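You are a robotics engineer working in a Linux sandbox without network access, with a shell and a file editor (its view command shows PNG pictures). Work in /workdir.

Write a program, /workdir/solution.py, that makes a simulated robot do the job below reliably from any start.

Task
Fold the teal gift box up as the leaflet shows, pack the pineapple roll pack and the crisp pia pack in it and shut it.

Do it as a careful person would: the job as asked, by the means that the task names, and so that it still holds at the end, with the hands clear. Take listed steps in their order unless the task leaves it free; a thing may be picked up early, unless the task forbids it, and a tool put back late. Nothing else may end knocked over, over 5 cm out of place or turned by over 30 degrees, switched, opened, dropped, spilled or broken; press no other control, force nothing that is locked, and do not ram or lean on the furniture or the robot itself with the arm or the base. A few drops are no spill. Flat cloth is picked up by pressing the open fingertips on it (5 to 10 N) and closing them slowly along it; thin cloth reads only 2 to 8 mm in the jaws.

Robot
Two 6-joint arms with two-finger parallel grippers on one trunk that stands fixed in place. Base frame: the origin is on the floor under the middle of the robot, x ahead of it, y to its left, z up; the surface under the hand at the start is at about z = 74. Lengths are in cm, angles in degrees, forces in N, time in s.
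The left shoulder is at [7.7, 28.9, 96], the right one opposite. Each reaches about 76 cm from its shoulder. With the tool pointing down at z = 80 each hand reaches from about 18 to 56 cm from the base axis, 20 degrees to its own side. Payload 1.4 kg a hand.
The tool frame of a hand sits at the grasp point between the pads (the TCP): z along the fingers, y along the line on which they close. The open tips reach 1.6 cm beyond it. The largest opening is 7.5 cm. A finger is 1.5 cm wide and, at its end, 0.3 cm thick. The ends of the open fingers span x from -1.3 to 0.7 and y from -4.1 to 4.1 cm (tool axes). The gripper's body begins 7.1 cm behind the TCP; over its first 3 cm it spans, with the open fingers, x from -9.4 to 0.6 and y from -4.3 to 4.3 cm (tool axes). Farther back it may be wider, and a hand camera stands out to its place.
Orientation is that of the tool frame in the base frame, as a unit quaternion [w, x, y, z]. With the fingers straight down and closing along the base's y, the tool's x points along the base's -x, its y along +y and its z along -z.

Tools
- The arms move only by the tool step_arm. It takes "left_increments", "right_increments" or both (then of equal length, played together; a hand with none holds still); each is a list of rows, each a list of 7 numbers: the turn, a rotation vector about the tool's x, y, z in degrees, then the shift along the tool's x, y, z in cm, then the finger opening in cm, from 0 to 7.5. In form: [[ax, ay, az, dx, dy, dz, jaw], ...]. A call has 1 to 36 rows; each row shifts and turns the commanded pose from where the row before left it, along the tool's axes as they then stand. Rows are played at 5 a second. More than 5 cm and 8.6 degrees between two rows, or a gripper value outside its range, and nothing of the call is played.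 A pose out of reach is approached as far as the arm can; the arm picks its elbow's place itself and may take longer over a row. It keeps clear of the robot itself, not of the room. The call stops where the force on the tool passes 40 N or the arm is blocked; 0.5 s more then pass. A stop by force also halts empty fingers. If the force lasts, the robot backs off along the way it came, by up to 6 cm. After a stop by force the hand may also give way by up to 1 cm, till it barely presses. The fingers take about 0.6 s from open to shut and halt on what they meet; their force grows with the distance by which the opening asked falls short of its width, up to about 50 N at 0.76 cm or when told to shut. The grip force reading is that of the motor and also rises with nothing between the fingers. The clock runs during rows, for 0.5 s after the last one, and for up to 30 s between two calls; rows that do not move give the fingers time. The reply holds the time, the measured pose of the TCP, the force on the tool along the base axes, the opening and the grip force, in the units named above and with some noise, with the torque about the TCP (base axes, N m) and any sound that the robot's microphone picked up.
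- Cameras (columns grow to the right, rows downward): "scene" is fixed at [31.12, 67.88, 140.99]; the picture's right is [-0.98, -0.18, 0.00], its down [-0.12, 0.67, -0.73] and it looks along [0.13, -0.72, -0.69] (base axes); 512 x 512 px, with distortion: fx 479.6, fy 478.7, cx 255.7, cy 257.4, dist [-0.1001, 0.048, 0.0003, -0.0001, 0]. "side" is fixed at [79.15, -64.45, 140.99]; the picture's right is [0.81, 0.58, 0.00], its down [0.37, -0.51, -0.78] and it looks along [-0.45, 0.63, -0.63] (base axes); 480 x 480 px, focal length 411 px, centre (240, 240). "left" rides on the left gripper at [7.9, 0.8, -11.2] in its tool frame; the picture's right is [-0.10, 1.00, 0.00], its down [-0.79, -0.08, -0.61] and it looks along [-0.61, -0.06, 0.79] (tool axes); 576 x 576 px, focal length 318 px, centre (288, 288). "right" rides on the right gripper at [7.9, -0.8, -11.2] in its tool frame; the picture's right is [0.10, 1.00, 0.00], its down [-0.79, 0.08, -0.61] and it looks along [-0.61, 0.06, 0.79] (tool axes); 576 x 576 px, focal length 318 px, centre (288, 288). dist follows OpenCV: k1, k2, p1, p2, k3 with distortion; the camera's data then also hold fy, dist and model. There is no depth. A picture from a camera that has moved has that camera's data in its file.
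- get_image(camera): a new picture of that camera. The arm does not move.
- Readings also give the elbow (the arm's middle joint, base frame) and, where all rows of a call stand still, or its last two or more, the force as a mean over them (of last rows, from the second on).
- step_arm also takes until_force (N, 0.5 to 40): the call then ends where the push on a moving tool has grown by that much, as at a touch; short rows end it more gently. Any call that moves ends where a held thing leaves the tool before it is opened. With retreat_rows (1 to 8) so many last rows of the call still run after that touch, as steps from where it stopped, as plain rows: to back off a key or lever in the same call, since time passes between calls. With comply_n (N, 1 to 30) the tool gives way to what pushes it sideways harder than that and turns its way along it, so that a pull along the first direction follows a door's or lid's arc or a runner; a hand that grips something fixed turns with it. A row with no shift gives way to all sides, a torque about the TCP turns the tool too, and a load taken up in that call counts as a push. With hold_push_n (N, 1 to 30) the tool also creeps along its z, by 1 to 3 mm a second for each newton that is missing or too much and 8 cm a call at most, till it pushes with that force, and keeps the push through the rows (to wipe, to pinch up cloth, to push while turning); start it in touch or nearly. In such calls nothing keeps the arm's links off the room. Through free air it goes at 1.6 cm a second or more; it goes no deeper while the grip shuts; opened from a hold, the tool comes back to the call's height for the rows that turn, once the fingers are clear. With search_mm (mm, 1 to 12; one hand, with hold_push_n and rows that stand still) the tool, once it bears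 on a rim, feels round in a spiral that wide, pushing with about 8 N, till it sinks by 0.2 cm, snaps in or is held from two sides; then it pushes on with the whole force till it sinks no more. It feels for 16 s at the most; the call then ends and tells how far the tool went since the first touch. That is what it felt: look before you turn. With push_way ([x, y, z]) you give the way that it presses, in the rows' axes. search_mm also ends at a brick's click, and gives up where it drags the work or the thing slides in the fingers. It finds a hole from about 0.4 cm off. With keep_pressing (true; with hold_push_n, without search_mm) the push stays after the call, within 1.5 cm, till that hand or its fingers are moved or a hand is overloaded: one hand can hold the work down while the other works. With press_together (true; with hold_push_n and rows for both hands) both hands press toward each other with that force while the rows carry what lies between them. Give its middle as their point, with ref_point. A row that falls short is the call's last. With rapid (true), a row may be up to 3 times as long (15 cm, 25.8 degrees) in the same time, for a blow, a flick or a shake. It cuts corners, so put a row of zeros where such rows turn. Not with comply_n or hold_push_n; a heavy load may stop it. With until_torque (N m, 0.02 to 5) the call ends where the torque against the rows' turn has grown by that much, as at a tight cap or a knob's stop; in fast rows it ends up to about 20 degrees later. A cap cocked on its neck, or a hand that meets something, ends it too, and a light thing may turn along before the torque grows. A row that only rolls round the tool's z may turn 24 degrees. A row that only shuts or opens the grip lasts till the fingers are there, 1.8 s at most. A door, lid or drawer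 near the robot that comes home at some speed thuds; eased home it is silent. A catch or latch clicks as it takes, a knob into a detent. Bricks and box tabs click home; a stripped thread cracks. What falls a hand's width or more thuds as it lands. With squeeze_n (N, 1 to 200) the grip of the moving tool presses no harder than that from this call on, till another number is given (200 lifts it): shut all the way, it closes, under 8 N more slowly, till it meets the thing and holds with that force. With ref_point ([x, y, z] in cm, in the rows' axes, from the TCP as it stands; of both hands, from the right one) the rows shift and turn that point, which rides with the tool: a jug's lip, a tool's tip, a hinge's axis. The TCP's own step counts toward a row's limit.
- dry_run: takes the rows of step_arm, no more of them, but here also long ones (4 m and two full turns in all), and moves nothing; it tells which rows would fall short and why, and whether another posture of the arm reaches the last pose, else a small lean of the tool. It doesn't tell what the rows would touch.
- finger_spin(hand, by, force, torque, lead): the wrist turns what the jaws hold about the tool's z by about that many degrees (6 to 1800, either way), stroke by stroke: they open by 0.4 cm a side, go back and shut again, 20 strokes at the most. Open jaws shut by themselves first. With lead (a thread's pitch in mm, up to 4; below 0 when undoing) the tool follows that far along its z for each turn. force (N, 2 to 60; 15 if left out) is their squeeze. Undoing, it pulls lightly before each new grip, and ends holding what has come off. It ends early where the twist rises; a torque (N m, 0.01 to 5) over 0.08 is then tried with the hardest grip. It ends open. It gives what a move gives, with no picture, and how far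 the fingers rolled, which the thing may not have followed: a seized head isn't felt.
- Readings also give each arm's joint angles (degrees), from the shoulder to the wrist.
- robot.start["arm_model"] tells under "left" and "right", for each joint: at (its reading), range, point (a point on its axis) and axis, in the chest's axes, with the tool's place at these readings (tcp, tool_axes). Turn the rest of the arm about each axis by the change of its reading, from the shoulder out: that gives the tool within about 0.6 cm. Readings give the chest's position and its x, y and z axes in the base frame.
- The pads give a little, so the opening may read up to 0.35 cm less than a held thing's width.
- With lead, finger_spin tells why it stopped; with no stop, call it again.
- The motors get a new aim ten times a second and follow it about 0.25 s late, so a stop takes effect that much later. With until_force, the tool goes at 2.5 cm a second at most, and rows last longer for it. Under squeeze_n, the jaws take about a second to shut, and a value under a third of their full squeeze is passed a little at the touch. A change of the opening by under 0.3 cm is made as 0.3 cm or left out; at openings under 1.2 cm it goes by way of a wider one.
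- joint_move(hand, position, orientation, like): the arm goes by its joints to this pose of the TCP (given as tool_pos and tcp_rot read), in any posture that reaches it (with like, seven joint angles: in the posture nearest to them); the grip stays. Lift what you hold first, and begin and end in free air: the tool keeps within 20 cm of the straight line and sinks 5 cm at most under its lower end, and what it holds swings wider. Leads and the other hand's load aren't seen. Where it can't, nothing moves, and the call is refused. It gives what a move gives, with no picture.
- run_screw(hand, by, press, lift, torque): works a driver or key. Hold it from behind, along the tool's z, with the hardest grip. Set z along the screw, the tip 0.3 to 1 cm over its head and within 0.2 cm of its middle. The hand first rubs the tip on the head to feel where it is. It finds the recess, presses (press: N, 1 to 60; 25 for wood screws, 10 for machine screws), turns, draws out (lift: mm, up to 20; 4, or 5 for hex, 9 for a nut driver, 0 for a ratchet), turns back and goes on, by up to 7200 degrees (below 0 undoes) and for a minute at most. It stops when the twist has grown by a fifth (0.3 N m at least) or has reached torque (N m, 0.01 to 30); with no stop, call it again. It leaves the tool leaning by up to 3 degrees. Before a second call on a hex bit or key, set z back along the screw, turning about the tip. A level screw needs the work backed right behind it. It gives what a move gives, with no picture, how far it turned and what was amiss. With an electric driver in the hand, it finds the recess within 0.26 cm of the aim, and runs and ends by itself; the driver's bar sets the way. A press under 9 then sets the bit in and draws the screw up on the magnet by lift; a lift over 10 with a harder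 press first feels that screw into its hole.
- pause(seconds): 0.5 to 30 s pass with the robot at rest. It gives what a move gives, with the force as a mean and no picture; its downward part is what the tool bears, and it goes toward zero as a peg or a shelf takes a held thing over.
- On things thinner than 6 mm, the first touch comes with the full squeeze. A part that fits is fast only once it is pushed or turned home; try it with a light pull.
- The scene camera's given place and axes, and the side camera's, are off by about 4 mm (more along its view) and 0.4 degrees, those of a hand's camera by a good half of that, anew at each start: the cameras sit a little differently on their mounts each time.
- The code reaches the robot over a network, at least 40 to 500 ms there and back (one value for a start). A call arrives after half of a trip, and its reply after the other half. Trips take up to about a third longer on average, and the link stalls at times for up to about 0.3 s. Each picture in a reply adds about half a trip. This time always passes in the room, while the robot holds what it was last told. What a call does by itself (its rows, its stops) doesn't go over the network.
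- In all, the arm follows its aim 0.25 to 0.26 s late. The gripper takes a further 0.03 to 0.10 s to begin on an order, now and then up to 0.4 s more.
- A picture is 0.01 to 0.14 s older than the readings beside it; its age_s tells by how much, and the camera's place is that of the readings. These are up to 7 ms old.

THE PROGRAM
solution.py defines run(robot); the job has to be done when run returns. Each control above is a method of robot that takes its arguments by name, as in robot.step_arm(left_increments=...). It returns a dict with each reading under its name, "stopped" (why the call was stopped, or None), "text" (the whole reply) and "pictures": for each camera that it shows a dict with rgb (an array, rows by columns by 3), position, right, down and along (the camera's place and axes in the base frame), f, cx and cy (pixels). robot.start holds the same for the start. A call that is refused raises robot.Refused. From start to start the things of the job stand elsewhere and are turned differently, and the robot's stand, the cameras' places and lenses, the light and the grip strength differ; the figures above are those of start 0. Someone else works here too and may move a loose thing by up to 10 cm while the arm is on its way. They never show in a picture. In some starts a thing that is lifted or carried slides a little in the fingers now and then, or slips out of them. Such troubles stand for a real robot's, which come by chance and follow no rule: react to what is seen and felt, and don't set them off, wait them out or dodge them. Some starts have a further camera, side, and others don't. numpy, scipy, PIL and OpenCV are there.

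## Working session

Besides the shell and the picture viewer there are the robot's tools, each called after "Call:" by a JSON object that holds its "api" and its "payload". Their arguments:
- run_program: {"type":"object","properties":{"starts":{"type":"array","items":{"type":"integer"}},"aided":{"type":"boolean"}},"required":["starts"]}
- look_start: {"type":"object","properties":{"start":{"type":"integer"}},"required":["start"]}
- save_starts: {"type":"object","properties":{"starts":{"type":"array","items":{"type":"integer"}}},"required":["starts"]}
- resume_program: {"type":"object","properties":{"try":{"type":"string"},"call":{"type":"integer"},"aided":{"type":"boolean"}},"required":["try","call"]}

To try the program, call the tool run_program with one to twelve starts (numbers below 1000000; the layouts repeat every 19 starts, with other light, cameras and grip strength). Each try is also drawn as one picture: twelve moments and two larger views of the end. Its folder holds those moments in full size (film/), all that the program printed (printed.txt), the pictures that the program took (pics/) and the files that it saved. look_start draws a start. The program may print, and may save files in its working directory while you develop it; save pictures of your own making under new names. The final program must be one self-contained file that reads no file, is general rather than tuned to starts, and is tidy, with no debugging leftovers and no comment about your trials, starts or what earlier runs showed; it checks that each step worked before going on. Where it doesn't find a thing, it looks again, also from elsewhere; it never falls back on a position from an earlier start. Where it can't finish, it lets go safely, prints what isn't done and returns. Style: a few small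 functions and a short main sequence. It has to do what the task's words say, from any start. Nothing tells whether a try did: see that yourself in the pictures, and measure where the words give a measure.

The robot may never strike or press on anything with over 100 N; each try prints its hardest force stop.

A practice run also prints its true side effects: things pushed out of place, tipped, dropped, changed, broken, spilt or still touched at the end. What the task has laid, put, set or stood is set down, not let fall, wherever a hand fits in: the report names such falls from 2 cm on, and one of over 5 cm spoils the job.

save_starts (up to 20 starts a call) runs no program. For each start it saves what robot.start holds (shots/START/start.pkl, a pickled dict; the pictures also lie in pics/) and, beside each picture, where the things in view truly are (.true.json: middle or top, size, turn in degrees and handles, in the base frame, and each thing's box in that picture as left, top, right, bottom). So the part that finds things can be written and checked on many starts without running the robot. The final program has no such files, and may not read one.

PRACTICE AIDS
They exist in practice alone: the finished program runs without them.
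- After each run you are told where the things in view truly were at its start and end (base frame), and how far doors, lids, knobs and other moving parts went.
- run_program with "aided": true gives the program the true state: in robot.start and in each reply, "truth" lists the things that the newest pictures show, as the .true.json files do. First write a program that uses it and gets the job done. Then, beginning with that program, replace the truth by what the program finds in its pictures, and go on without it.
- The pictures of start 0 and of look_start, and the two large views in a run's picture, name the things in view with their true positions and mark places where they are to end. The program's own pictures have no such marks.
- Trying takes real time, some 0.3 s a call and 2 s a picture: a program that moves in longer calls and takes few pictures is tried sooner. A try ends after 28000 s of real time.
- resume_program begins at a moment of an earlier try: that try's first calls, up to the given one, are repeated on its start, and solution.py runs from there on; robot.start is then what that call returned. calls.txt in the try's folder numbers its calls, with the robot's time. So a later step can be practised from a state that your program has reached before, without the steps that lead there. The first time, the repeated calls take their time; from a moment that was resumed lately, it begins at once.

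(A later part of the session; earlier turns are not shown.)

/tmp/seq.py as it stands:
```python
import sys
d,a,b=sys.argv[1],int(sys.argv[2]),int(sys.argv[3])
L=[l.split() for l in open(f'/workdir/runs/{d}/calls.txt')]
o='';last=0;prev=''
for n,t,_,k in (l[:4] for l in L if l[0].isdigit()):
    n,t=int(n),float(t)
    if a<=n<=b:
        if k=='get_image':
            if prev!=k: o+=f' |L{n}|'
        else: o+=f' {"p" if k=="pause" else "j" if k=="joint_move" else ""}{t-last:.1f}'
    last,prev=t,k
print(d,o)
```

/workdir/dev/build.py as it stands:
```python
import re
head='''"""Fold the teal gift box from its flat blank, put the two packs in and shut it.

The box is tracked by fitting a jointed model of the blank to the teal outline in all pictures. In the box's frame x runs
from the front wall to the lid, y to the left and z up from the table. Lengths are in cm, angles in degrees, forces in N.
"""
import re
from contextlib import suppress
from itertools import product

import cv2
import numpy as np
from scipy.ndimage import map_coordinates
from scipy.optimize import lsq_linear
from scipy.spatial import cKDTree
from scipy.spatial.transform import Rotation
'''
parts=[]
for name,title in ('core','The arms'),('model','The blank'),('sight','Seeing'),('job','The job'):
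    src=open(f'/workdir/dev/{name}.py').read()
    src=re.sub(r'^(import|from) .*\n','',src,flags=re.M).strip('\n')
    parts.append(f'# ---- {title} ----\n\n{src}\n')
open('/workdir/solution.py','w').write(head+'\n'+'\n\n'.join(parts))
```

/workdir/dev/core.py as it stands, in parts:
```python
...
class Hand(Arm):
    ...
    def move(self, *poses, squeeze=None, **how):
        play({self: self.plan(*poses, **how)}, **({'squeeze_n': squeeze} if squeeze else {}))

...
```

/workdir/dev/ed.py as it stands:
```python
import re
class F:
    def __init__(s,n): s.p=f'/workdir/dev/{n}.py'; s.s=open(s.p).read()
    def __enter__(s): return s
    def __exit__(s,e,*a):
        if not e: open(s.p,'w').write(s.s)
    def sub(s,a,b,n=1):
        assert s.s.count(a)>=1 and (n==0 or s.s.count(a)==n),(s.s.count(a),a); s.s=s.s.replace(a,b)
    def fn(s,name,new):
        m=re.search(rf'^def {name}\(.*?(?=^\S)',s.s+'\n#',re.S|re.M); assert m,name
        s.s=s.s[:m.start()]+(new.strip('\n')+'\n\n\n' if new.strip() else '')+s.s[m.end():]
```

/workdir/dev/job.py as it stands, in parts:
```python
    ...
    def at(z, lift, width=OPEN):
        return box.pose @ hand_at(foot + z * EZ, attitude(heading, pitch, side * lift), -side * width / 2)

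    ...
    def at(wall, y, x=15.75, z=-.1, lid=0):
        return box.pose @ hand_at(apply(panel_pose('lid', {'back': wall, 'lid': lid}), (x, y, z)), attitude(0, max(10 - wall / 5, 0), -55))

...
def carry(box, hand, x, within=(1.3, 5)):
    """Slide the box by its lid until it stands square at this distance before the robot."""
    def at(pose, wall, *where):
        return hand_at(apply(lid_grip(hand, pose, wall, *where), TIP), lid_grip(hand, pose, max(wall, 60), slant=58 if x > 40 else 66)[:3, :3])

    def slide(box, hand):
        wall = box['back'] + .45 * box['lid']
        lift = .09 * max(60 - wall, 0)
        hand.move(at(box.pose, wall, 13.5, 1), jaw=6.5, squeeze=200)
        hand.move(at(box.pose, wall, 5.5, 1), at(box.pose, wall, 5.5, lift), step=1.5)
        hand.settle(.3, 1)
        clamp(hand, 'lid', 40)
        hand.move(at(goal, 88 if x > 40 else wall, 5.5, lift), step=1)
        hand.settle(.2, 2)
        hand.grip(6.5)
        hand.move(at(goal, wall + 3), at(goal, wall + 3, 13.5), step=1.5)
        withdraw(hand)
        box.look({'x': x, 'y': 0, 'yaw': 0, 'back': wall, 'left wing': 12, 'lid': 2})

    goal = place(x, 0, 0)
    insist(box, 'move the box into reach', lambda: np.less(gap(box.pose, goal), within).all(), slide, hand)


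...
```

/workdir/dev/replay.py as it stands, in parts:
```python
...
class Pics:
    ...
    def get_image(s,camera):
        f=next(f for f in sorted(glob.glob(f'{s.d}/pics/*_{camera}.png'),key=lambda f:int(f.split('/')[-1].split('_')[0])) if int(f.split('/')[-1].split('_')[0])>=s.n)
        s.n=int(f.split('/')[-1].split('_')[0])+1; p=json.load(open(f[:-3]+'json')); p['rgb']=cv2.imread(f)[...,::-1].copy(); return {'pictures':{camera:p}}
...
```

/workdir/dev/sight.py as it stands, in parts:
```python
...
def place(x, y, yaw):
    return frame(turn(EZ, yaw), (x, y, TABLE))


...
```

View /tmp/a.png

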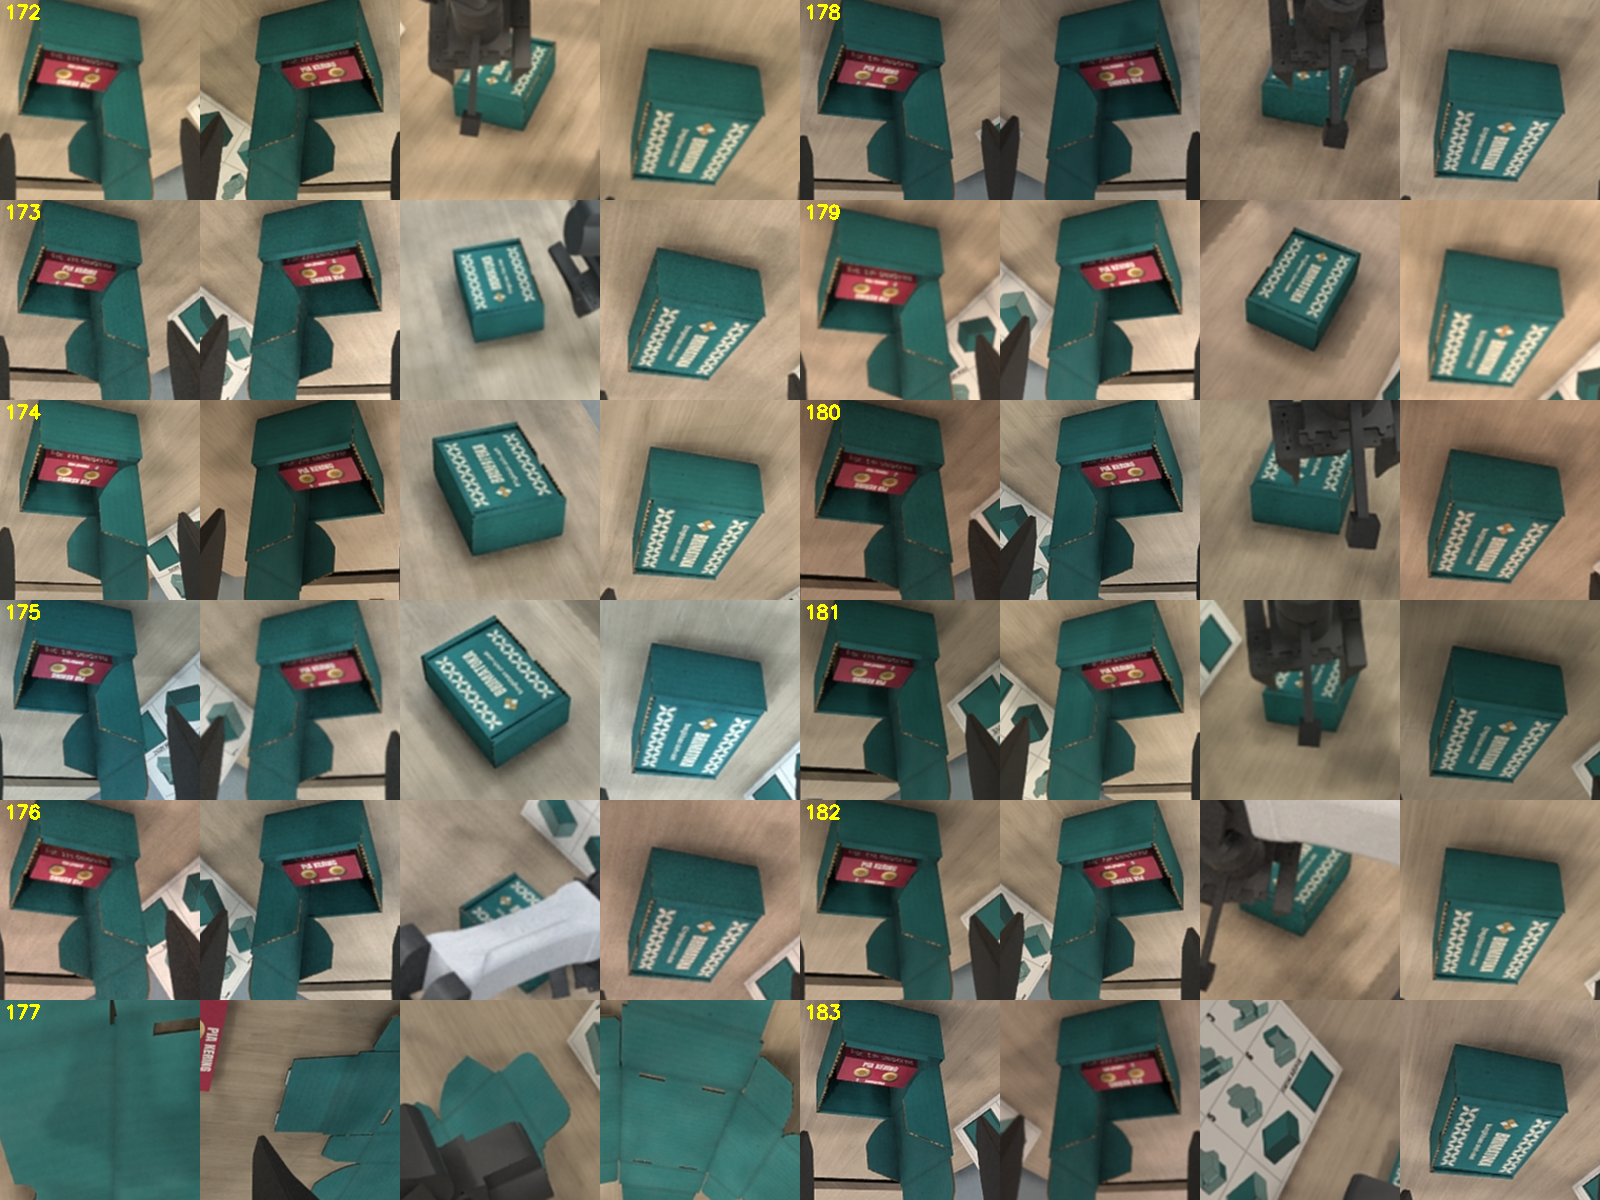

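```bash
cd /workdir; dev/harness "[f for f,_ in STEPS[:4]],deep=('slide',)"
```

```text
import sys; sys.path.insert(0,'/workdir/dev')
import hz
from job import *
def run(robot): hz.drive(robot,[f for f,_ in STEPS[:4]],deep=('slide',))
```

Call:
{"api": "run_program", "payload": {"starts": [177], "aided": true}}

```text
start 177: the program ran to its end; ended at 333 s after 278 calls; force stops 0; side effects: none; picture: runs/170_start177/film.png
truly, at the start (base frame, cm): teal gift box middle [41.7, -7.7, 74.1], turned -83.0 degrees; pineapple roll pack middle [47.8, 19.1, 74.9], turned 153.0 degrees; teal gift box inside top [42.1, -7.7, 74.3], turned -83.0 degrees; crisp pia pack middle [57.2, -32.4, 74.9], turned -55.0 degrees; teal gift box right inner wall middle [43.9, -25.7, 74.1], turned to 0.0 degrees (shut 90.0, open 0.0); teal gift box left inner wall middle [39.6, 10.3, 74.1], turned to 0.0 degrees (shut 90.0, open 0.0); teal gift box right wall top middle [43.5, -22.4, 74.1], turned to 0.0 degrees (shut 90.0, open 0.0); teal gift box right front ear middle [34.2, -19.3, 74.1], turned to -0.0 degrees (shut 90.0, open 0.0)
truly, at the end (base frame, cm): teal gift box middle [36.2, -1.2, 74.2], turned -90.0 degrees; pineapple roll pack middle [38.6, 39.0, 74.9], turned 179.0 degrees; teal gift box inside top [36.6, -1.2, 74.3], turned -90.0 degrees; crisp pia pack middle [37.7, -40.2, 74.9], turned 0.0 degrees; teal gift box right inner wall middle [36.0, -19.2, 75.1], turned to 17.6 degrees (shut 90.0, open 0.0); teal gift box left inner wall middle [36.3, 16.8, 74.9], turned to 14.2 degrees (shut 90.0, open 0.0); teal gift box right wall top middle [36.0, -16.0, 74.2], turned to 0.1 degrees (shut 90.0, open 0.0); teal gift box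 left wall top middle [36.3, 13.6, 74.2], turned to -0.3 degrees (shut 90.0, open 0.0); teal gift box right outer wall middle [36.1, -12.6, 74.2], turned to -0.0 degrees (shut 90.0, open 0.0); teal gift box right front ear middle [27.5, -11.8, 75.3], turned to -0.0 degrees (shut 90.0, open 0.0); teal gift box right back ear middle [44.2, -11.9, 76.0], turned to 0.0 degrees (shut 90.0, open 0.0); teal gift box right lid wing middle [51.1, -10.8, 81.8], turned to 0.0 degrees (shut 90.0, open 0.0); teal gift box left outer wall middle [36.3, 10.2, 74.2], turned to 0.0 degrees (shut 90.0, open 0.0); teal gift box left front ear middle [27.7, 9.5, 75.3], turned to -0.0 degrees (shut 90.0, open 0.0); teal gift box left lid wing middle [51.0, 8.1, 82.2], turned to 12.3 degrees (shut 90.0, open 0.0); teal gift box left back ear middle [44.4, 9.3, 76.0], turned to 0.1 degrees (shut 90.0, open 0.0)
truly, parts that move: teal gift box right inner wall turns from 90 (shut) to 0 (open) degrees: 0 at the start, 0 to 44.7 on the way, 17.6 at the end; teal gift box left inner wall turns from 90 (shut) to 0 (open) degrees: 0 at the start, 0 to 43.8 on the way, 14.2 at the end; teal gift box right wall top turns from 90 (shut) to 0 (open) degrees: 0 at the start, 0 to 0.6 on the way, 0.1 at the end; teal gift box right front ear turns from 90 (shut) to 0 (open) degrees: -0 at the start, -0 to -0 on the way, -0 at the end; teal gift box right outer wall turns from 90 (shut) to 0 (open) degrees: -0 at the start, -0.1 to 0.4 on the way, -0 at the end; teal gift box front wall turns from 90 (shut) to 0 (open) degrees: 0 at the start, 0 to 51.3 on the way, 22.2 at the end; teal gift box left wall top turns from 90 (shut) to 0 (open) degrees: 0 at the start, -0.3 to 0.2 on the way, -0.3 at the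 end; teal gift box right back ear turns from 90 (shut) to 0 (open) degrees: 0 at the start, 0 to 0 on the way, 0 at the end
```

```bash
cd /workdir; sed -n '/== lift_flaps/,$p' runs/170_start177/log.txt | cut -c1-200 | sed -n '28,110p'
```

```text
#184 lift>lift_back:286 [34.9 -2.2 -1.6] d[-0.3  0.4  0.4] q0.91 F=21 B=40 LW=21.
  188 249.3 carry>slide:301 L at [14.2 13.4  8.1] err [ 0.3 -0.1 -0.1] w 6.50/0.1 F [-7. -1.  0.] gap 0.5
      true [35.2 -2.6 -2.   0. ] B=40 LW=21 tk=-1
  193 252.7 carry>slide:302 L at [13.3  5.4  8.3] err [-0.2 -0.1 -0.5] w 6.50/0.0 F [ 6.  0. -2.] gap 1.3
      true [35.2 -2.7 -3.   0. ] B=41
  198 254.7 carry>slide:303 L at [13.3  5.6  8.6] err [-0.1  0.1 -0.2] w 6.50/0.2 F [-0. -1. -1.] gap 2.2
      true [35.2 -2.7 -3.   0. ] 
  203 259.3 slide>clamp:67 L at [13.1  5.4  9.4] err [-0.3 -0.   0.5] w 0.23/36.0 F [ 2.  1. -2.] gap 1.7
      true [34.7 -3.2 -3.   0. ] B=49 lid=8 LW=4
  208 261.7 carry>slide:305 L at [13.9  8.2  9.7] err [-0.   0.   0.9] w 0.23/35.9 F [-7. -1. -0.] gap 0.9
      true [36.3 -1.1 -1.   1. ] F=22 B=52 lid=6
  213 263.8 carry>slide:306 L at [13.8  7.9  9.4] err [-0.1 -0.2  0.6] w 0.23/36.4 F [-2.  1.  3.] gap 2.2
      true [36.3 -1.  -2.   0. ] B=53
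  218 265.9 carry>slide:306 L at [14.2  8.2  9.1] err [0.2 0.  0.3] w 0.23/36.0 F [1. 1. 4.] gap 2.5
      true [36.4 -1.1 -1.   0. ] B=50 lid=8
  223 268.8 carry>slide:307 L at [14.4  8.4  8.2] err [ 0.4  0.3 -0.6] w 6.54/0.2 F [1. 0. 1.] gap 1.6
      true [36.1 -1.1  0.   0. ] B=40 lid=1 LW=12
  228 272.0 carry>slide:308 L at [15.2 16.3  7.3] err [ 0.7  0.1 -0.5] w 6.54/0.0 F [ 5. -0. -2.] gap 1.2
      true [36.1 -1.1  0.   0. ] 
  233 276.1 slide>withdraw:59 L at [-1.5 27.3 23.5] err [0.2 0.1 0.5] w 7.26/0.1 F [ 2. -1.  1.] gap 1.1
      true [36.1 -1.1  0.   0. ] 
#238 carry>slide:310 [35.8 -0.8 -0. ] d[-0.3  0.3 -0. ] q0.91 F=21 B=39 LW=13.
  242 280.2 pry>withdraw:59 R at [ -1.7 -24.4  23.1] err [ 0.1 -0.2  0.1] w 7.30/0.0 F [-1.  0. -2.] gap 1.0
  243 283.5 pry>lever:229 R at [  1.1 -17.6   7.3] err [0.1 0.3 0.1] w 7.30/0.0 F [-4. -2.  1.] gap 0.8
#244 pry>lever:230 [35.8 -0.7  0. ] d[-0.3  0.4  0. ] q0.92 F=20. B=39. LW=13
  248 286.4 pry>lever:231 R at [  0.8 -17.6   1.4] err [-0.2  0.2 -0. ] w 7.30/0.0 F [-1. -0.  1.] gap 0.7
  249 287.6 pry>lever:232 R at [  1.4 -17.6   1.6] err [0.4 0.2 0.2] w 7.30/0.0 F [-3.  1.  1.] gap 0.8
  250 288.7 pry>lever:232 R at [  0.8 -18.1   1.4] err [-0.2 -0.2  0. ] w 7.30/0.0 F [0. 1. 2.] gap 1.4
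  251 289.8 pry>lever:232 R at [  0.9 -17.8   1.4] err [-0.1  0.1 -0. ] w 7.30/0.0 F [-0. -0.  1.] gap 0.8
  252 292.5 pry>lever:233 R at [ -0.2 -18.2  -0.4] err [-1.2 -0.3 -0.6] w 7.26/0.1 F [ 0. -5. 29.] gap 6.1
  253 294.6 pry>lever:234 R at [  0.2 -17.6   0.1] err [-0.8 -0.1 -0.3] w 6.38/4.1 F [-2. -6. 27.] gap 5.7
  254 298.2 pry>lever:235 R at [  0.2 -16.3   1.9] err [-0.8  0.3 -0.7] w 5.74/5.0 F [-2. -4. 25.] gap 7.8
  255 301.1 pry>lever:236 R at [  1.3 -17.6   9.8] err [ 0.3 -0.   0.2] w 7.49/0.2 F [2. 1. 0.] gap 0.2
#256 pry>lever:237 [35.8 -0.7  0. ] d[-0.3  0.4  0. ] q0.92 F=20. B=39. RI=16. LW=13
  260 306.5 pry>withdraw:59 R at [ -2.  -24.5  22.5] err [-0.1 -0.1 -0.5] w 7.49/0.1 F [-3.  2. -2.] gap 0.7
  261 309.8 pry>lever:229 L at [ 1.  18.   7.5] err [-0.   0.1  0.2] w 7.26/0.0 F [-3.  3. -1.] gap 0.9
#262 pry>lever:230 [35.9 -0.8 -0.1] d[-0.2  0.3 -0.1] q0.90 F=21. B=39. RI=16. LW=13.
  266 312.7 pry>lever:231 L at [ 0.8 17.8  1.6] err [-0.2 -0.   0.1] w 7.26/0.0 F [-0. -0.  2.] gap 0.8
  267 313.9 pry>lever:232 L at [ 1.3 17.9  1.4] err [0.3 0.  0. ] w 7.26/0.0 F [-4.  1.  1.] gap 0.8
  268 315.0 pry>lever:232 L at [ 0.7 17.7  1.2] err [-0.3 -0.1 -0.2] w 7.26/0.1 F [0. 1. 2.] gap 1.2
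  269 316.1 pry>lever:232 L at [ 1.1 18.   1.4] err [ 0.1  0.1 -0.1] w 7.26/0.1 F [ 2. -1. -2.] gap 0.6
  270 318.8 pry>lever:233 L at [-0.1 18.3 -0.5] err [-1.1  0.5 -0.7] w 7.26/0.0 F [-0.  1. 26.] gap 7.7
  271 321.1 pry>lever:234 L at [-0.  17.8 -0.1] err [-1.   0.3 -0.5] w 5.89/13.3 F [-0.  4. 24.] gap 6.9
  272 324.8 pry>lever:235 L at [ 0.2 16.5  1.7] err [-0.8 -0.1 -0.9] w 5.47/9.0 F [-1.  5. 24.] gap 7.2
  273 327.7 pry>lever:236 L at [ 1.2 17.5  9.9] err [ 0.2 -0.1  0.2] w 7.45/0.1 F [ 3. -3. -1.] gap 0.1
#274 pry>lever:237 [35.9 -0.9 -0.2] d[-0.3  0.3 -0.2] q0.91 F=21. B=39. LI=13. RI=16. LW=12.
  278 333.0 pry>withdraw:59 L at [-2.  26.  22.9] err [ 0.   0.1 -0.1] w 7.45/0.0 F [-3. -2. -2.] gap 0.3
== end after call 278 t=333.0
```

```bash
cd /workdir; grep -n -i "stop" runs/169_start174/calls.txt | head; python3 /tmp/seq.py 169_start174 120 260; grep -h "lift_back:2[67][0-9]" runs/168_start*/log.txt runs/170_start177/log.txt | grep " R at" | cut -c1-150
```

```text
169_start174  |L120| 4.3 3.7 3.8 |L127| 3.8 1.3 1.4 1.6 1.5 1.6 1.5 1.6 1.5 1.5 1.6 1.5 2.2 3.1 |L145| 3.7 |L150| 3.7 1.3 1.4 1.6 1.5 1.6 2.1 3.0 |L162| 4.0 |L167| 2.1 1.2 1.1 2.7 2.7 3.6 2.9 |L178| 4.6 3.1 1.2 1.9 2.0 |L187| 4.5 1.3 1.2 1.1 1.1 3.8 5.1 1.2 1.5 1.8 3.7 1.8 1.7 2.8 |L205| 2.9 3.2 1.4 1.9 1.9 |L214| 4.6 1.3 1.1 1.2 1.1 3.8 5.4 1.1 2.6 2.0 4.4 |L229| 3.1 2.4 1.1 3.6 3.6 1.1 1.1 2.0 2.4 3.2 |L243| 2.4 3.4 |L249| 2.2 1.1 1.2 1.1 2.8 2.8 4.4 3.0
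  159 182.1 lift>lift_back:270 R at [-2.3 -4.1  1.1] err [-0.5 -0.1 -0.2] w 5.95/0.1 F [ 0. -1.  2.] gap 0.6
  160 183.0 lift>lift_back:271 R at [-1.4 -3.7  1.5] err [0.4 0.3 0.2] w 5.95/0.1 F [-2. -1.  1.] gap 1.0
  161 184.8 lift>lift_back:272 R at [-2.  -4.4  0.3] err [-0.2 -0.4  0.3] w 5.95/0.0 F [-1. -0.  8.] gap 2.0
  162 186.6 lift>lift_back:273 R at [-2.  -4.6  0.2] err [-0.2 -0.6 -0. ] w 5.95/0.0 F [1. 1. 9.] gap 4.8
  157 215.2 lift>lift_back:270 R at [-2.1 -4.   1.2] err [-0.3 -0.  -0.1] w 6.01/0.1 F [ 0. -1.  2.] gap 0.7
  158 217.2 lift>lift_back:272 R at [-2.3 -4.2  0.3] err [-0.5 -0.2  0.3] w 5.97/0.2 F [-2. -2.  9.] gap 2.2
  159 219.2 lift>lift_back:273 R at [-2.4 -4.3  0.2] err [-0.6 -0.3  0. ] w 6.01/0.1 F [ 1.  1. 12.] gap 5.6
  132 167.3 lift>lift_back:270 R at [-2.3 -4.5  1.1] err [-0.5 -0.5 -0.2] w 6.01/0.0 F [ 1. -0.  3.] gap 0.5
  133 168.4 lift>lift_back:271 R at [-1.4 -3.8  1.5] err [0.4 0.2 0.2] w 6.01/0.1 F [-1. -2.  2.] gap 0.9
  134 170.3 lift>lift_back:272 R at [-1.9 -4.3  0.4] err [-0.1 -0.3  0.4] w 6.01/0.1 F [-2. -3. 13.] gap 2.2
  135 172.3 lift>lift_back:273 R at [-2.1 -4.4  0.3] err [-0.3 -0.4  0.1] w 6.01/0.0 F [-0.  0. 13.] gap 5.6
  153 176.2 lift>lift_back:270 R at [-2.1 -4.4  1.2] err [-0.3 -0.4 -0.1] w 6.01/0.1 F [1. 0. 1.] gap 0.6
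  154 177.3 lift>lift_back:271 R at [-1.5 -3.7  1.5] err [0.3 0.3 0.2] w 6.01/0.1 F [-3. -3.  1.] gap 0.8
  155 179.1 lift>lift_back:272 R at [-2.1 -4.2  0.3] err [-0.3 -0.2  0.3] w 6.01/0.1 F [-2. -3. 11.] gap 2.2
  156 180.9 lift>lift_back:273 R at [-2.3 -4.3  0.2] err [-0.5 -0.3  0. ] w 6.01/0.0 F [ 1.  1. 10.] gap 5.6
  165 212.0 lift>lift_back:270 R at [-2.3 -4.   1.1] err [-0.5 -0.  -0.2] w 6.00/0.1 F [ 0. -0.  2.] gap 0.5
  166 213.1 lift>lift_back:271 R at [-1.  -3.6  1.6] err [0.8 0.4 0.3] w 6.00/0.1 F [-3. -1.  2.] gap 0.6
  167 215.0 lift>lift_back:272 R at [-1.9 -4.4  0.3] err [-0.1 -0.4  0.3] w 6.00/0.1 F [-0. -2.  9.] gap 2.0
  168 216.9 lift>lift_back:273 R at [-1.9 -4.5  0.2] err [-0.1 -0.5  0. ] w 6.00/0.1 F [ 1.  1. 13.] gap 4.6
```

```bash
cd /workdir; sed -n 194,200p runs/169_start174/calls.txt; cat > solution.py <<'EOF'
import sys; sys.path.insert(0,'/workdir/dev')
import hz
def run(robot):
    print(robot.start['text'][:1500])
    for c in ('scene','side','left','right'):
        try: robot.get_image(camera=c)
        except robot.Refused: pass
EOF
cat > /tmp/e2.py <<'EOF'
import sys; sys.path.insert(0,'/workdir/dev')
from ed import *
with F('job') as f:
    f.sub('''"""Slide the box by its lid until it stands square at this distance before the robot."""''','''"""Slide the box by its lid until it stands square at this distance before the robot. A new try allows for the last one's miss."""''')
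    f.sub("hand.move(at(goal, 88 if x > 40 else wall, 5.5, lift), step=1)","hand.move(at(aim, 88 if x > 40 else wall, 5.5, lift), step=1)")
    f.sub("hand.move(at(goal, wall + 3), at(goal, wall + 3, 13.5), step=1.5)","hand.move(at(aim, wall + 3), at(aim, wall + 3, 13.5), step=1.5)")
    f.sub("""'left wing': 12, 'lid': 2})

    goal = place(x, 0, 0)
""","""'left wing': 12, 'lid': 2})
        aim[:2, 3] += np.clip(.7 * (goal - box.pose)[:2, 3], -.9, .9)

    goal, aim = place(x, 0, 0), place(x, 0, 0)
""")
EOF
python3 /tmp/e2.py; sed -n 293,316p dev/job.py
```

```text
194 270.0 s step_arm
195 271.1 s step_arm
196 274.9 s step_arm
197 280.0 s step_arm
198 281.2 s step_arm
199 282.7 s step_arm
200 284.5 s step_arm
def carry(box, hand, x, within=(1.3, 5)):
    """Slide the box by its lid until it stands square at this distance before the robot. A new try allows for the last one's miss."""
    def at(pose, wall, *where):
        return hand_at(apply(lid_grip(hand, pose, wall, *where), TIP), lid_grip(hand, pose, max(wall, 60), slant=58 if x > 40 else 66)[:3, :3])

    def slide(box, hand):
        wall = box['back'] + .45 * box['lid']
        lift = .09 * max(60 - wall, 0)
        hand.move(at(box.pose, wall, 13.5, 1), jaw=6.5, squeeze=200)
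        hand.move(at(box.pose, wall, 5.5, 1), at(box.pose, wall, 5.5, lift), step=1.5)
        hand.settle(.3, 1)
        clamp(hand, 'lid', 40)
        hand.move(at(aim, 88 if x > 40 else wall, 5.5, lift), step=1)
        hand.settle(.2, 2)
        hand.grip(6.5)
        hand.move(at(aim, wall + 3), at(aim, wall + 3, 13.5), step=1.5)
        withdraw(hand)
        box.look({'x': x, 'y': 0, 'yaw': 0, 'back': wall, 'left wing': 12, 'lid': 2})
        aim[:2, 3] += np.clip(.7 * (goal - box.pose)[:2, 3], -.9, .9)

    goal, aim = place(x, 0, 0), place(x, 0, 0)
    insist(box, 'move the box into reach', lambda: np.less(gap(box.pose, goal), within).all(), slide, hand)
```

Call:
{"api": "resume_program", "payload": {"try": "169_start174", "call": 197, "aided": true}}

```text
start 174: the program ran to its end; ended at 282 s after 4 calls; force stops 1, the hardest at 40 N; side effects: gift mailer is still touched; gift mailer lid is still touched; gift mailer left dust is still touched; picture: runs/171_start174/film.png
truly, at the start (base frame, cm): teal gift box middle [37.6, -14.7, 74.1], turned -78.0 degrees; pineapple roll pack middle [49.4, 26.7, 74.9], turned -61.0 degrees; teal gift box inside top [38.0, -14.6, 74.3], turned -78.0 degrees; crisp pia pack middle [59.5, -35.0, 74.9], turned -114.0 degrees; teal gift box right inner wall middle [41.3, -32.4, 74.1], turned to 0.0 degrees (shut 90.0, open 0.0); teal gift box right wall top middle [40.6, -29.1, 74.1], turned to 0.0 degrees (shut 90.0, open 0.0); teal gift box right front ear middle [31.1, -26.8, 74.1], turned to -0.0 degrees (shut 90.0, open 0.0); teal gift box right outer wall middle [39.9, -25.8, 74.1], turned to -0.0 degrees (shut 90.0, open 0.0); teal gift box right back ear middle [48.4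, -23.2, 74.1], turned to 0.0 degrees (shut 90.0, open 0.0); teal gift box front wall middle [28.9, -16.5, 74.1], turned to 0.0 degrees (shut 90.0, open 0.0); teal gift box back wall middle [46.4, -12.8, 74.1], turned to -0.0 degrees (shut 90.0, open 0.0); teal gift box right lid wing middle [57.0, -20.3, 74.1], turned to 0.0 degrees (shut 90.0, open 0.0); teal gift box left front ear middle [26.8, -6.1, 74.1], turned to -0.0 degrees (shut 90.0, open 0.0); teal gift box lid middle [55.0, -11.0, 74.1], turned to -0.0 degrees (shut 90.0, open 0.0); teal gift box left outer wall middle [35.3, -3.5, 74.1], turned to -0.0 degrees (shut 90.0, open 0.0); teal gift box left back ear middle [44.1, -2.5, 74.1], turned to 0.0 degrees (shut 90.0, open 0.0)
truly, at the end (base frame, cm): teal gift box middle [32.0, -2.7, 74.2], turned -83.0 degrees; pineapple roll pack middle [37.1, 39.2, 74.9], turned 1.0 degrees; teal gift box inside top [32.4, -2.6, 74.3], turned -83.0 degrees; crisp pia pack middle [37.5, -40.0, 74.9], turned 179.0 degrees; teal gift box left lid wing middle [38.9, 7.5, 86.0], turned to 25.2 degrees (shut 90.0, open 0.0); teal gift box right outer wall middle [33.4, -14.0, 74.2], turned to 0.4 degrees (shut 90.0, open 0.0); teal gift box left back ear middle [37.4, 8.7, 77.0], turned to 0.1 degrees (shut 90.0, open 0.0); teal gift box front wall middle [23.4, -3.7, 75.4], turned to 24.2 degrees (shut 90.0, open 0.0); teal gift box lid middle [40.9, -1.6, 85.6], turned to 2.3 degrees (shut 90.0, open 0.0); teal gift box right front ear middle [24.8, -14.2, 75.3], turned to 0.0 degrees (shut 90.0, open 0.0); teal gift box back wall middle [38.7, -1.8, 77.1], turned to 73.9 degrees (shut 90.0, open 0.0); teal gift box right back ear middle [40.0, -12.4, 76.9],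 turned to 0.0 degrees (shut 90.0, open 0.0); teal gift box right wall top middle [33.8, -17.3, 74.2], turned to 0.0 degrees (shut 90.0, open 0.0); teal gift box tuck flap middle [42.9, -1.4, 93.8], turned to -0.5 degrees (shut 90.0, open 0.0); teal gift box right inner wall middle [34.2, -20.6, 74.2], turned to -0.0 degrees (shut 90.0, open 0.0); teal gift box left outer wall middle [30.6, 8.7, 74.2], turned to 0.0 degrees (shut 90.0, open 0.0)
truly, parts that move: teal gift box right inner wall turns from 90 (shut) to 0 (open) degrees: 0 at the start, 0 to 0 on the way, -0 at the end; teal gift box right wall top turns from 90 (shut) to 0 (open) degrees: 0 at the start, 0 to 0 on the way, 0 at the end; teal gift box right front ear turns from 90 (shut) to 0 (open) degrees: -0 at the start, -0 to -0 on the way, 0 at the end; teal gift box right outer wall turns from 90 (shut) to 0 (open) degrees: -0 at the start, -0 to 0.4 on the way, 0.4 at the end; teal gift box right back ear turns from 90 (shut) to 0 (open) degrees: 0 at the start, 0 to 0 on the way, 0 at the end; teal gift box front wall turns from 90 (shut) to 0 (open) degrees: 0 at the start, 0 to 54.3 on the way, 24.2 at the end; teal gift box back wall turns from 90 (shut) to 0 (open) degrees: -0 at the start, -0 to 83 on the way, 73.9 at the end; teal gift box right lid wing turns from 90 (shut) to 0 (open) degrees: 0 at the start, 0 to 0 on the way, 0 at the end
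clock: 280.0
left_tool_pos: [39.49, 6.53, 85.04]
left_tcp_rot: [0.046, -0.007, 0.885, -0.463]
left_contact_force: [-2.0, 0.5, 1.5]
left_wrist_torque: [-0.04, 0.01, -0.01]
left_width: 0.0
left_gripper_force: 40.3
left_joint angles: [14.7, 31.5, 0.0, 115.2, 5.9, 39.7, 28.7]
left_elbow: [21.3, 26.0, 118.52]
right_tool_pos: [30.8, -6.55, 76.38]
right_tcp_rot: [0.2, -0.645, 0.716, 0.178]
right_contact_force: [-2.0, -0.3, 4.3]
right_wrist_torque: [-0.01, -0.17, 0.0]
right_width: 5.98
right_gripper_force: 0.1
right_joint angles: [37.6, 24.3, 0.0, 133.2, -0.1, 68.2, -42.0]
right_elbow: [16.2, -22.2, 120.1]
left joints allow a turn about the tool's z of: [150.0, -90.0]
chest position: [-0.0, -0.0, 96.0]
chest axes: [[1.0, 0.0, 0.0], [0.0, 1.0, 0.0], [0.0, 0.0, 1.0]]
stops so far: 1, the hardest at 40 N
stopped in row 22 (right hand): the force on the tool passed its limit at 40 N (the readings are from after the stop); the commanded pose is now the measured one
```

```bash
cd /workdir; ls runs/171_start174/pics/*.png | tail -8; dev/py - <<'EOF' 2>/dev/null || true
EOF
cat > /tmp/v.py <<'EOF'
import cv2,glob,numpy as np
F=sorted(glob.glob('/workdir/runs/171_start174/pics/*.png'))[-4:]
cv2.imwrite('/tmp/a.png',np.hstack([cv2.resize(cv2.imread(f),(480,480)) for f in F]))
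EOF
dev/py /tmp/v.py
```

```text
runs/171_start174/pics/233_scene.png
runs/171_start174/pics/234_side.png
runs/171_start174/pics/235_left.png
runs/171_start174/pics/236_right.png
```

View /tmp/a.png

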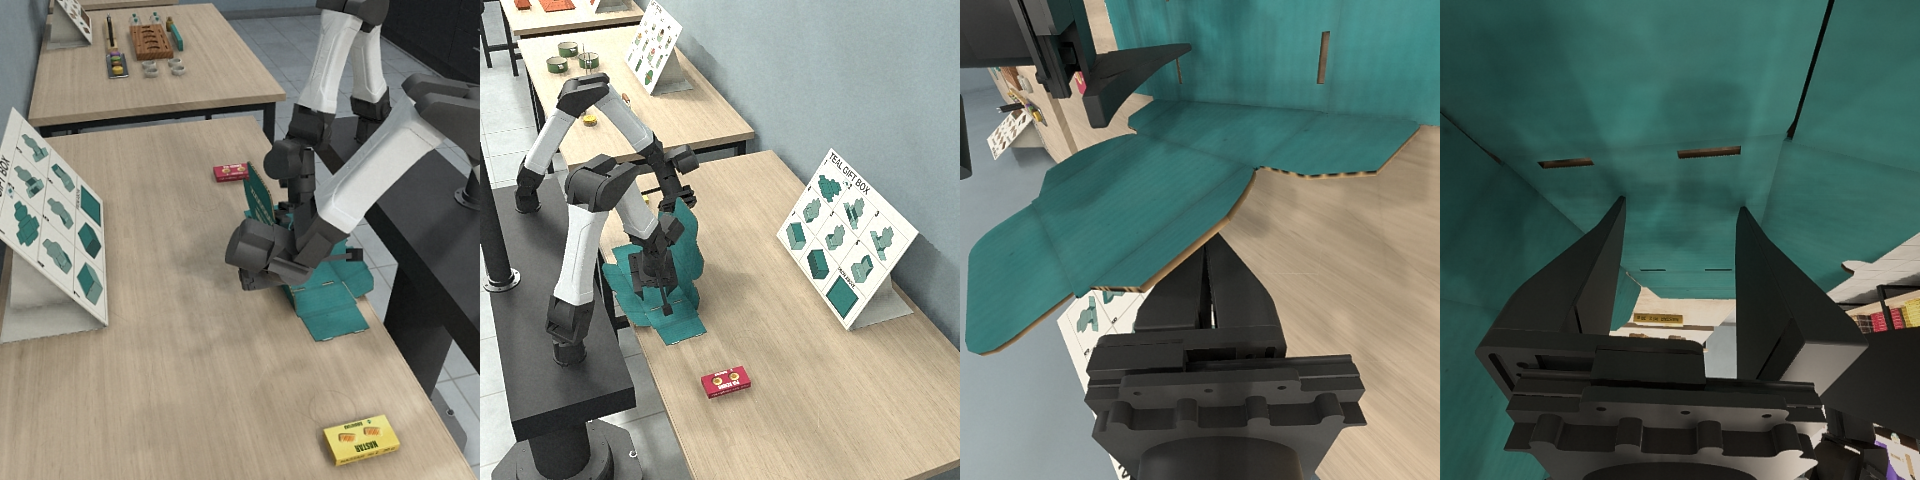

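```bash
cd /workdir; grep -H "force on the tool" runs/1[3-6]*_start*/printed.txt | cut -c1-150; grep -H "^! " runs/1[3-6]*_start*/log.txt | grep lift_back | cut -c1-200; grep -h "lift_back:28[0-3]" runs/168_start*/log.txt | cut -c1-140
```

```text
runs/134_start40/printed.txt:Trouble while trying to lift the front flap: stopped in row 2 (right hand): the force on the tool passed its limit at 40 
runs/144_start114/printed.txt:Trouble while trying to lift the left wing flap: stopped in row 3 (left hand): the force on the tool passed its limit at
runs/144_start119/printed.txt:Trouble while trying to lift the back wall: stopped in row 4 (right hand): the force on the tool passed its limit at 40 
runs/155_start136/printed.txt:Trouble while trying to lift the back wall: stopped in row 4 (right hand): the force on the tool passed its limit at 40 
runs/155_start142/printed.txt:Trouble while trying to lift the back wall: stopped in row 4 (right hand): the force on the tool passed its limit at 40 
runs/155_start145/printed.txt:Trouble while trying to lift the front flap: stopped in row 14 (right hand): the force on the tool passed its limit at 4
runs/165_start152/printed.txt:Trouble while trying to lift the front flap: stopped in row 1 (left hand): the force on the tool passed its limit at 40 
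runs/165_start158/printed.txt:Trouble while trying to lift the back wall: stopped in row 4 (right hand): the force on the tool passed its limit at 40 
runs/167_start164/printed.txt:Trouble while trying to lift the front flap: stopped in row 14 (right hand): the force on the tool passed its limit at 4
runs/169_start174/printed.txt:Trouble while trying to lift the back wall: stopped in row 22 (right hand): the force on the tool passed its limit at 40
runs/144_start119/log.txt:! #164 lift>lift_back:269 stopped in row 4 (right hand): the force on the tool passed its limit at 40 N (the readings are from after the stop); the commanded pose is now the 
  173 203.9 lift>lift_back:281 L at [6.1 6.8 9.5] err [ 1.2 -0.1 -0.4] w 0.00/41.6 F [ 9.  2. -2.] gap 2.4
  174 204.9 lift>lift_back:282 L at [5.7 6.9 9.7] err [ 0.9  0.  -0.3] w 0.00/41.6 F [ 8.  2. -3.] gap 3.3
  175 207.3 lift>lift_back:283 L at [14.7 14.3  5.4] err [0.3 0.3 0.3] w 0.00/41.5 F [-6. -2.  1.] gap 0.4
  170 238.7 lift>lift_back:281 L at [6.2 7.  9.5] err [ 1.3  0.2 -0.5] w 0.00/36.3 F [ 8.  3. -2.] gap 2.6
  171 239.9 lift>lift_back:282 L at [5.8 7.1 9.5] err [ 0.9  0.3 -0.5] w 0.00/36.0 F [ 8.  3. -3.] gap 3.7
  172 242.5 lift>lift_back:283 L at [14.7 14.4  5.4] err [0.3 0.4 0.3] w 0.00/35.9 F [-7. -2.  1.] gap 0.4
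  146 191.6 lift>lift_back:281 L at [5.9 6.8 9.6] err [ 1.  -0.1 -0.4] w 0.00/41.4 F [ 6.  2. -1.] gap 2.1
  147 192.8 lift>lift_back:282 L at [5.6 6.8 9.6] err [ 0.7 -0.  -0.3] w 0.00/41.0 F [ 6.  1. -3.] gap 3.0
  148 195.4 lift>lift_back:283 L at [14.7 14.4  5.3] err [0.2 0.4 0.1] w 0.00/41.1 F [-5. -2.  1.] gap 0.2
  167 198.6 lift>lift_back:281 L at [6.2 7.1 9.5] err [ 1.3  0.3 -0.5] w 0.00/38.8 F [ 7.  3. -2.] gap 2.6
  168 199.6 lift>lift_back:282 L at [5.8 7.1 9.5] err [ 0.9  0.3 -0.4] w 0.00/38.3 F [ 9.  3. -3.] gap 3.8
  169 202.0 lift>lift_back:283 L at [15.  14.3  5.6] err [0.6 0.3 0.4] w 0.00/38.2 F [-5. -1.  1.] gap 0.7
```

```bash
cd /workdir; dev/py dev/build.py; cp dev/job.py dev/job_172.py; cp solution.py dev/merged_172.py; diff dev/merged_169.py solution.py
```

```text
1002c1002
<     """Slide the box by its lid until it stands square at this distance before the robot."""
---
>     """Slide the box by its lid until it stands square at this distance before the robot. A new try allows for the last one's miss."""
1013c1013
<         hand.move(at(goal, 88 if x > 40 else wall, 5.5, lift), step=1)
---
>         hand.move(at(aim, 88 if x > 40 else wall, 5.5, lift), step=1)
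1016c1016
<         hand.move(at(goal, wall + 3), at(goal, wall + 3, 13.5), step=1.5)
---
>         hand.move(at(aim, wall + 3), at(aim, wall + 3, 13.5), step=1.5)
1018a1019
>         aim[:2, 3] += np.clip(.7 * (goal - box.pose)[:2, 3], -.9, .9)
1020c1021
<     goal = place(x, 0, 0)
---
>     goal, aim = place(x, 0, 0), place(x, 0, 0)
```

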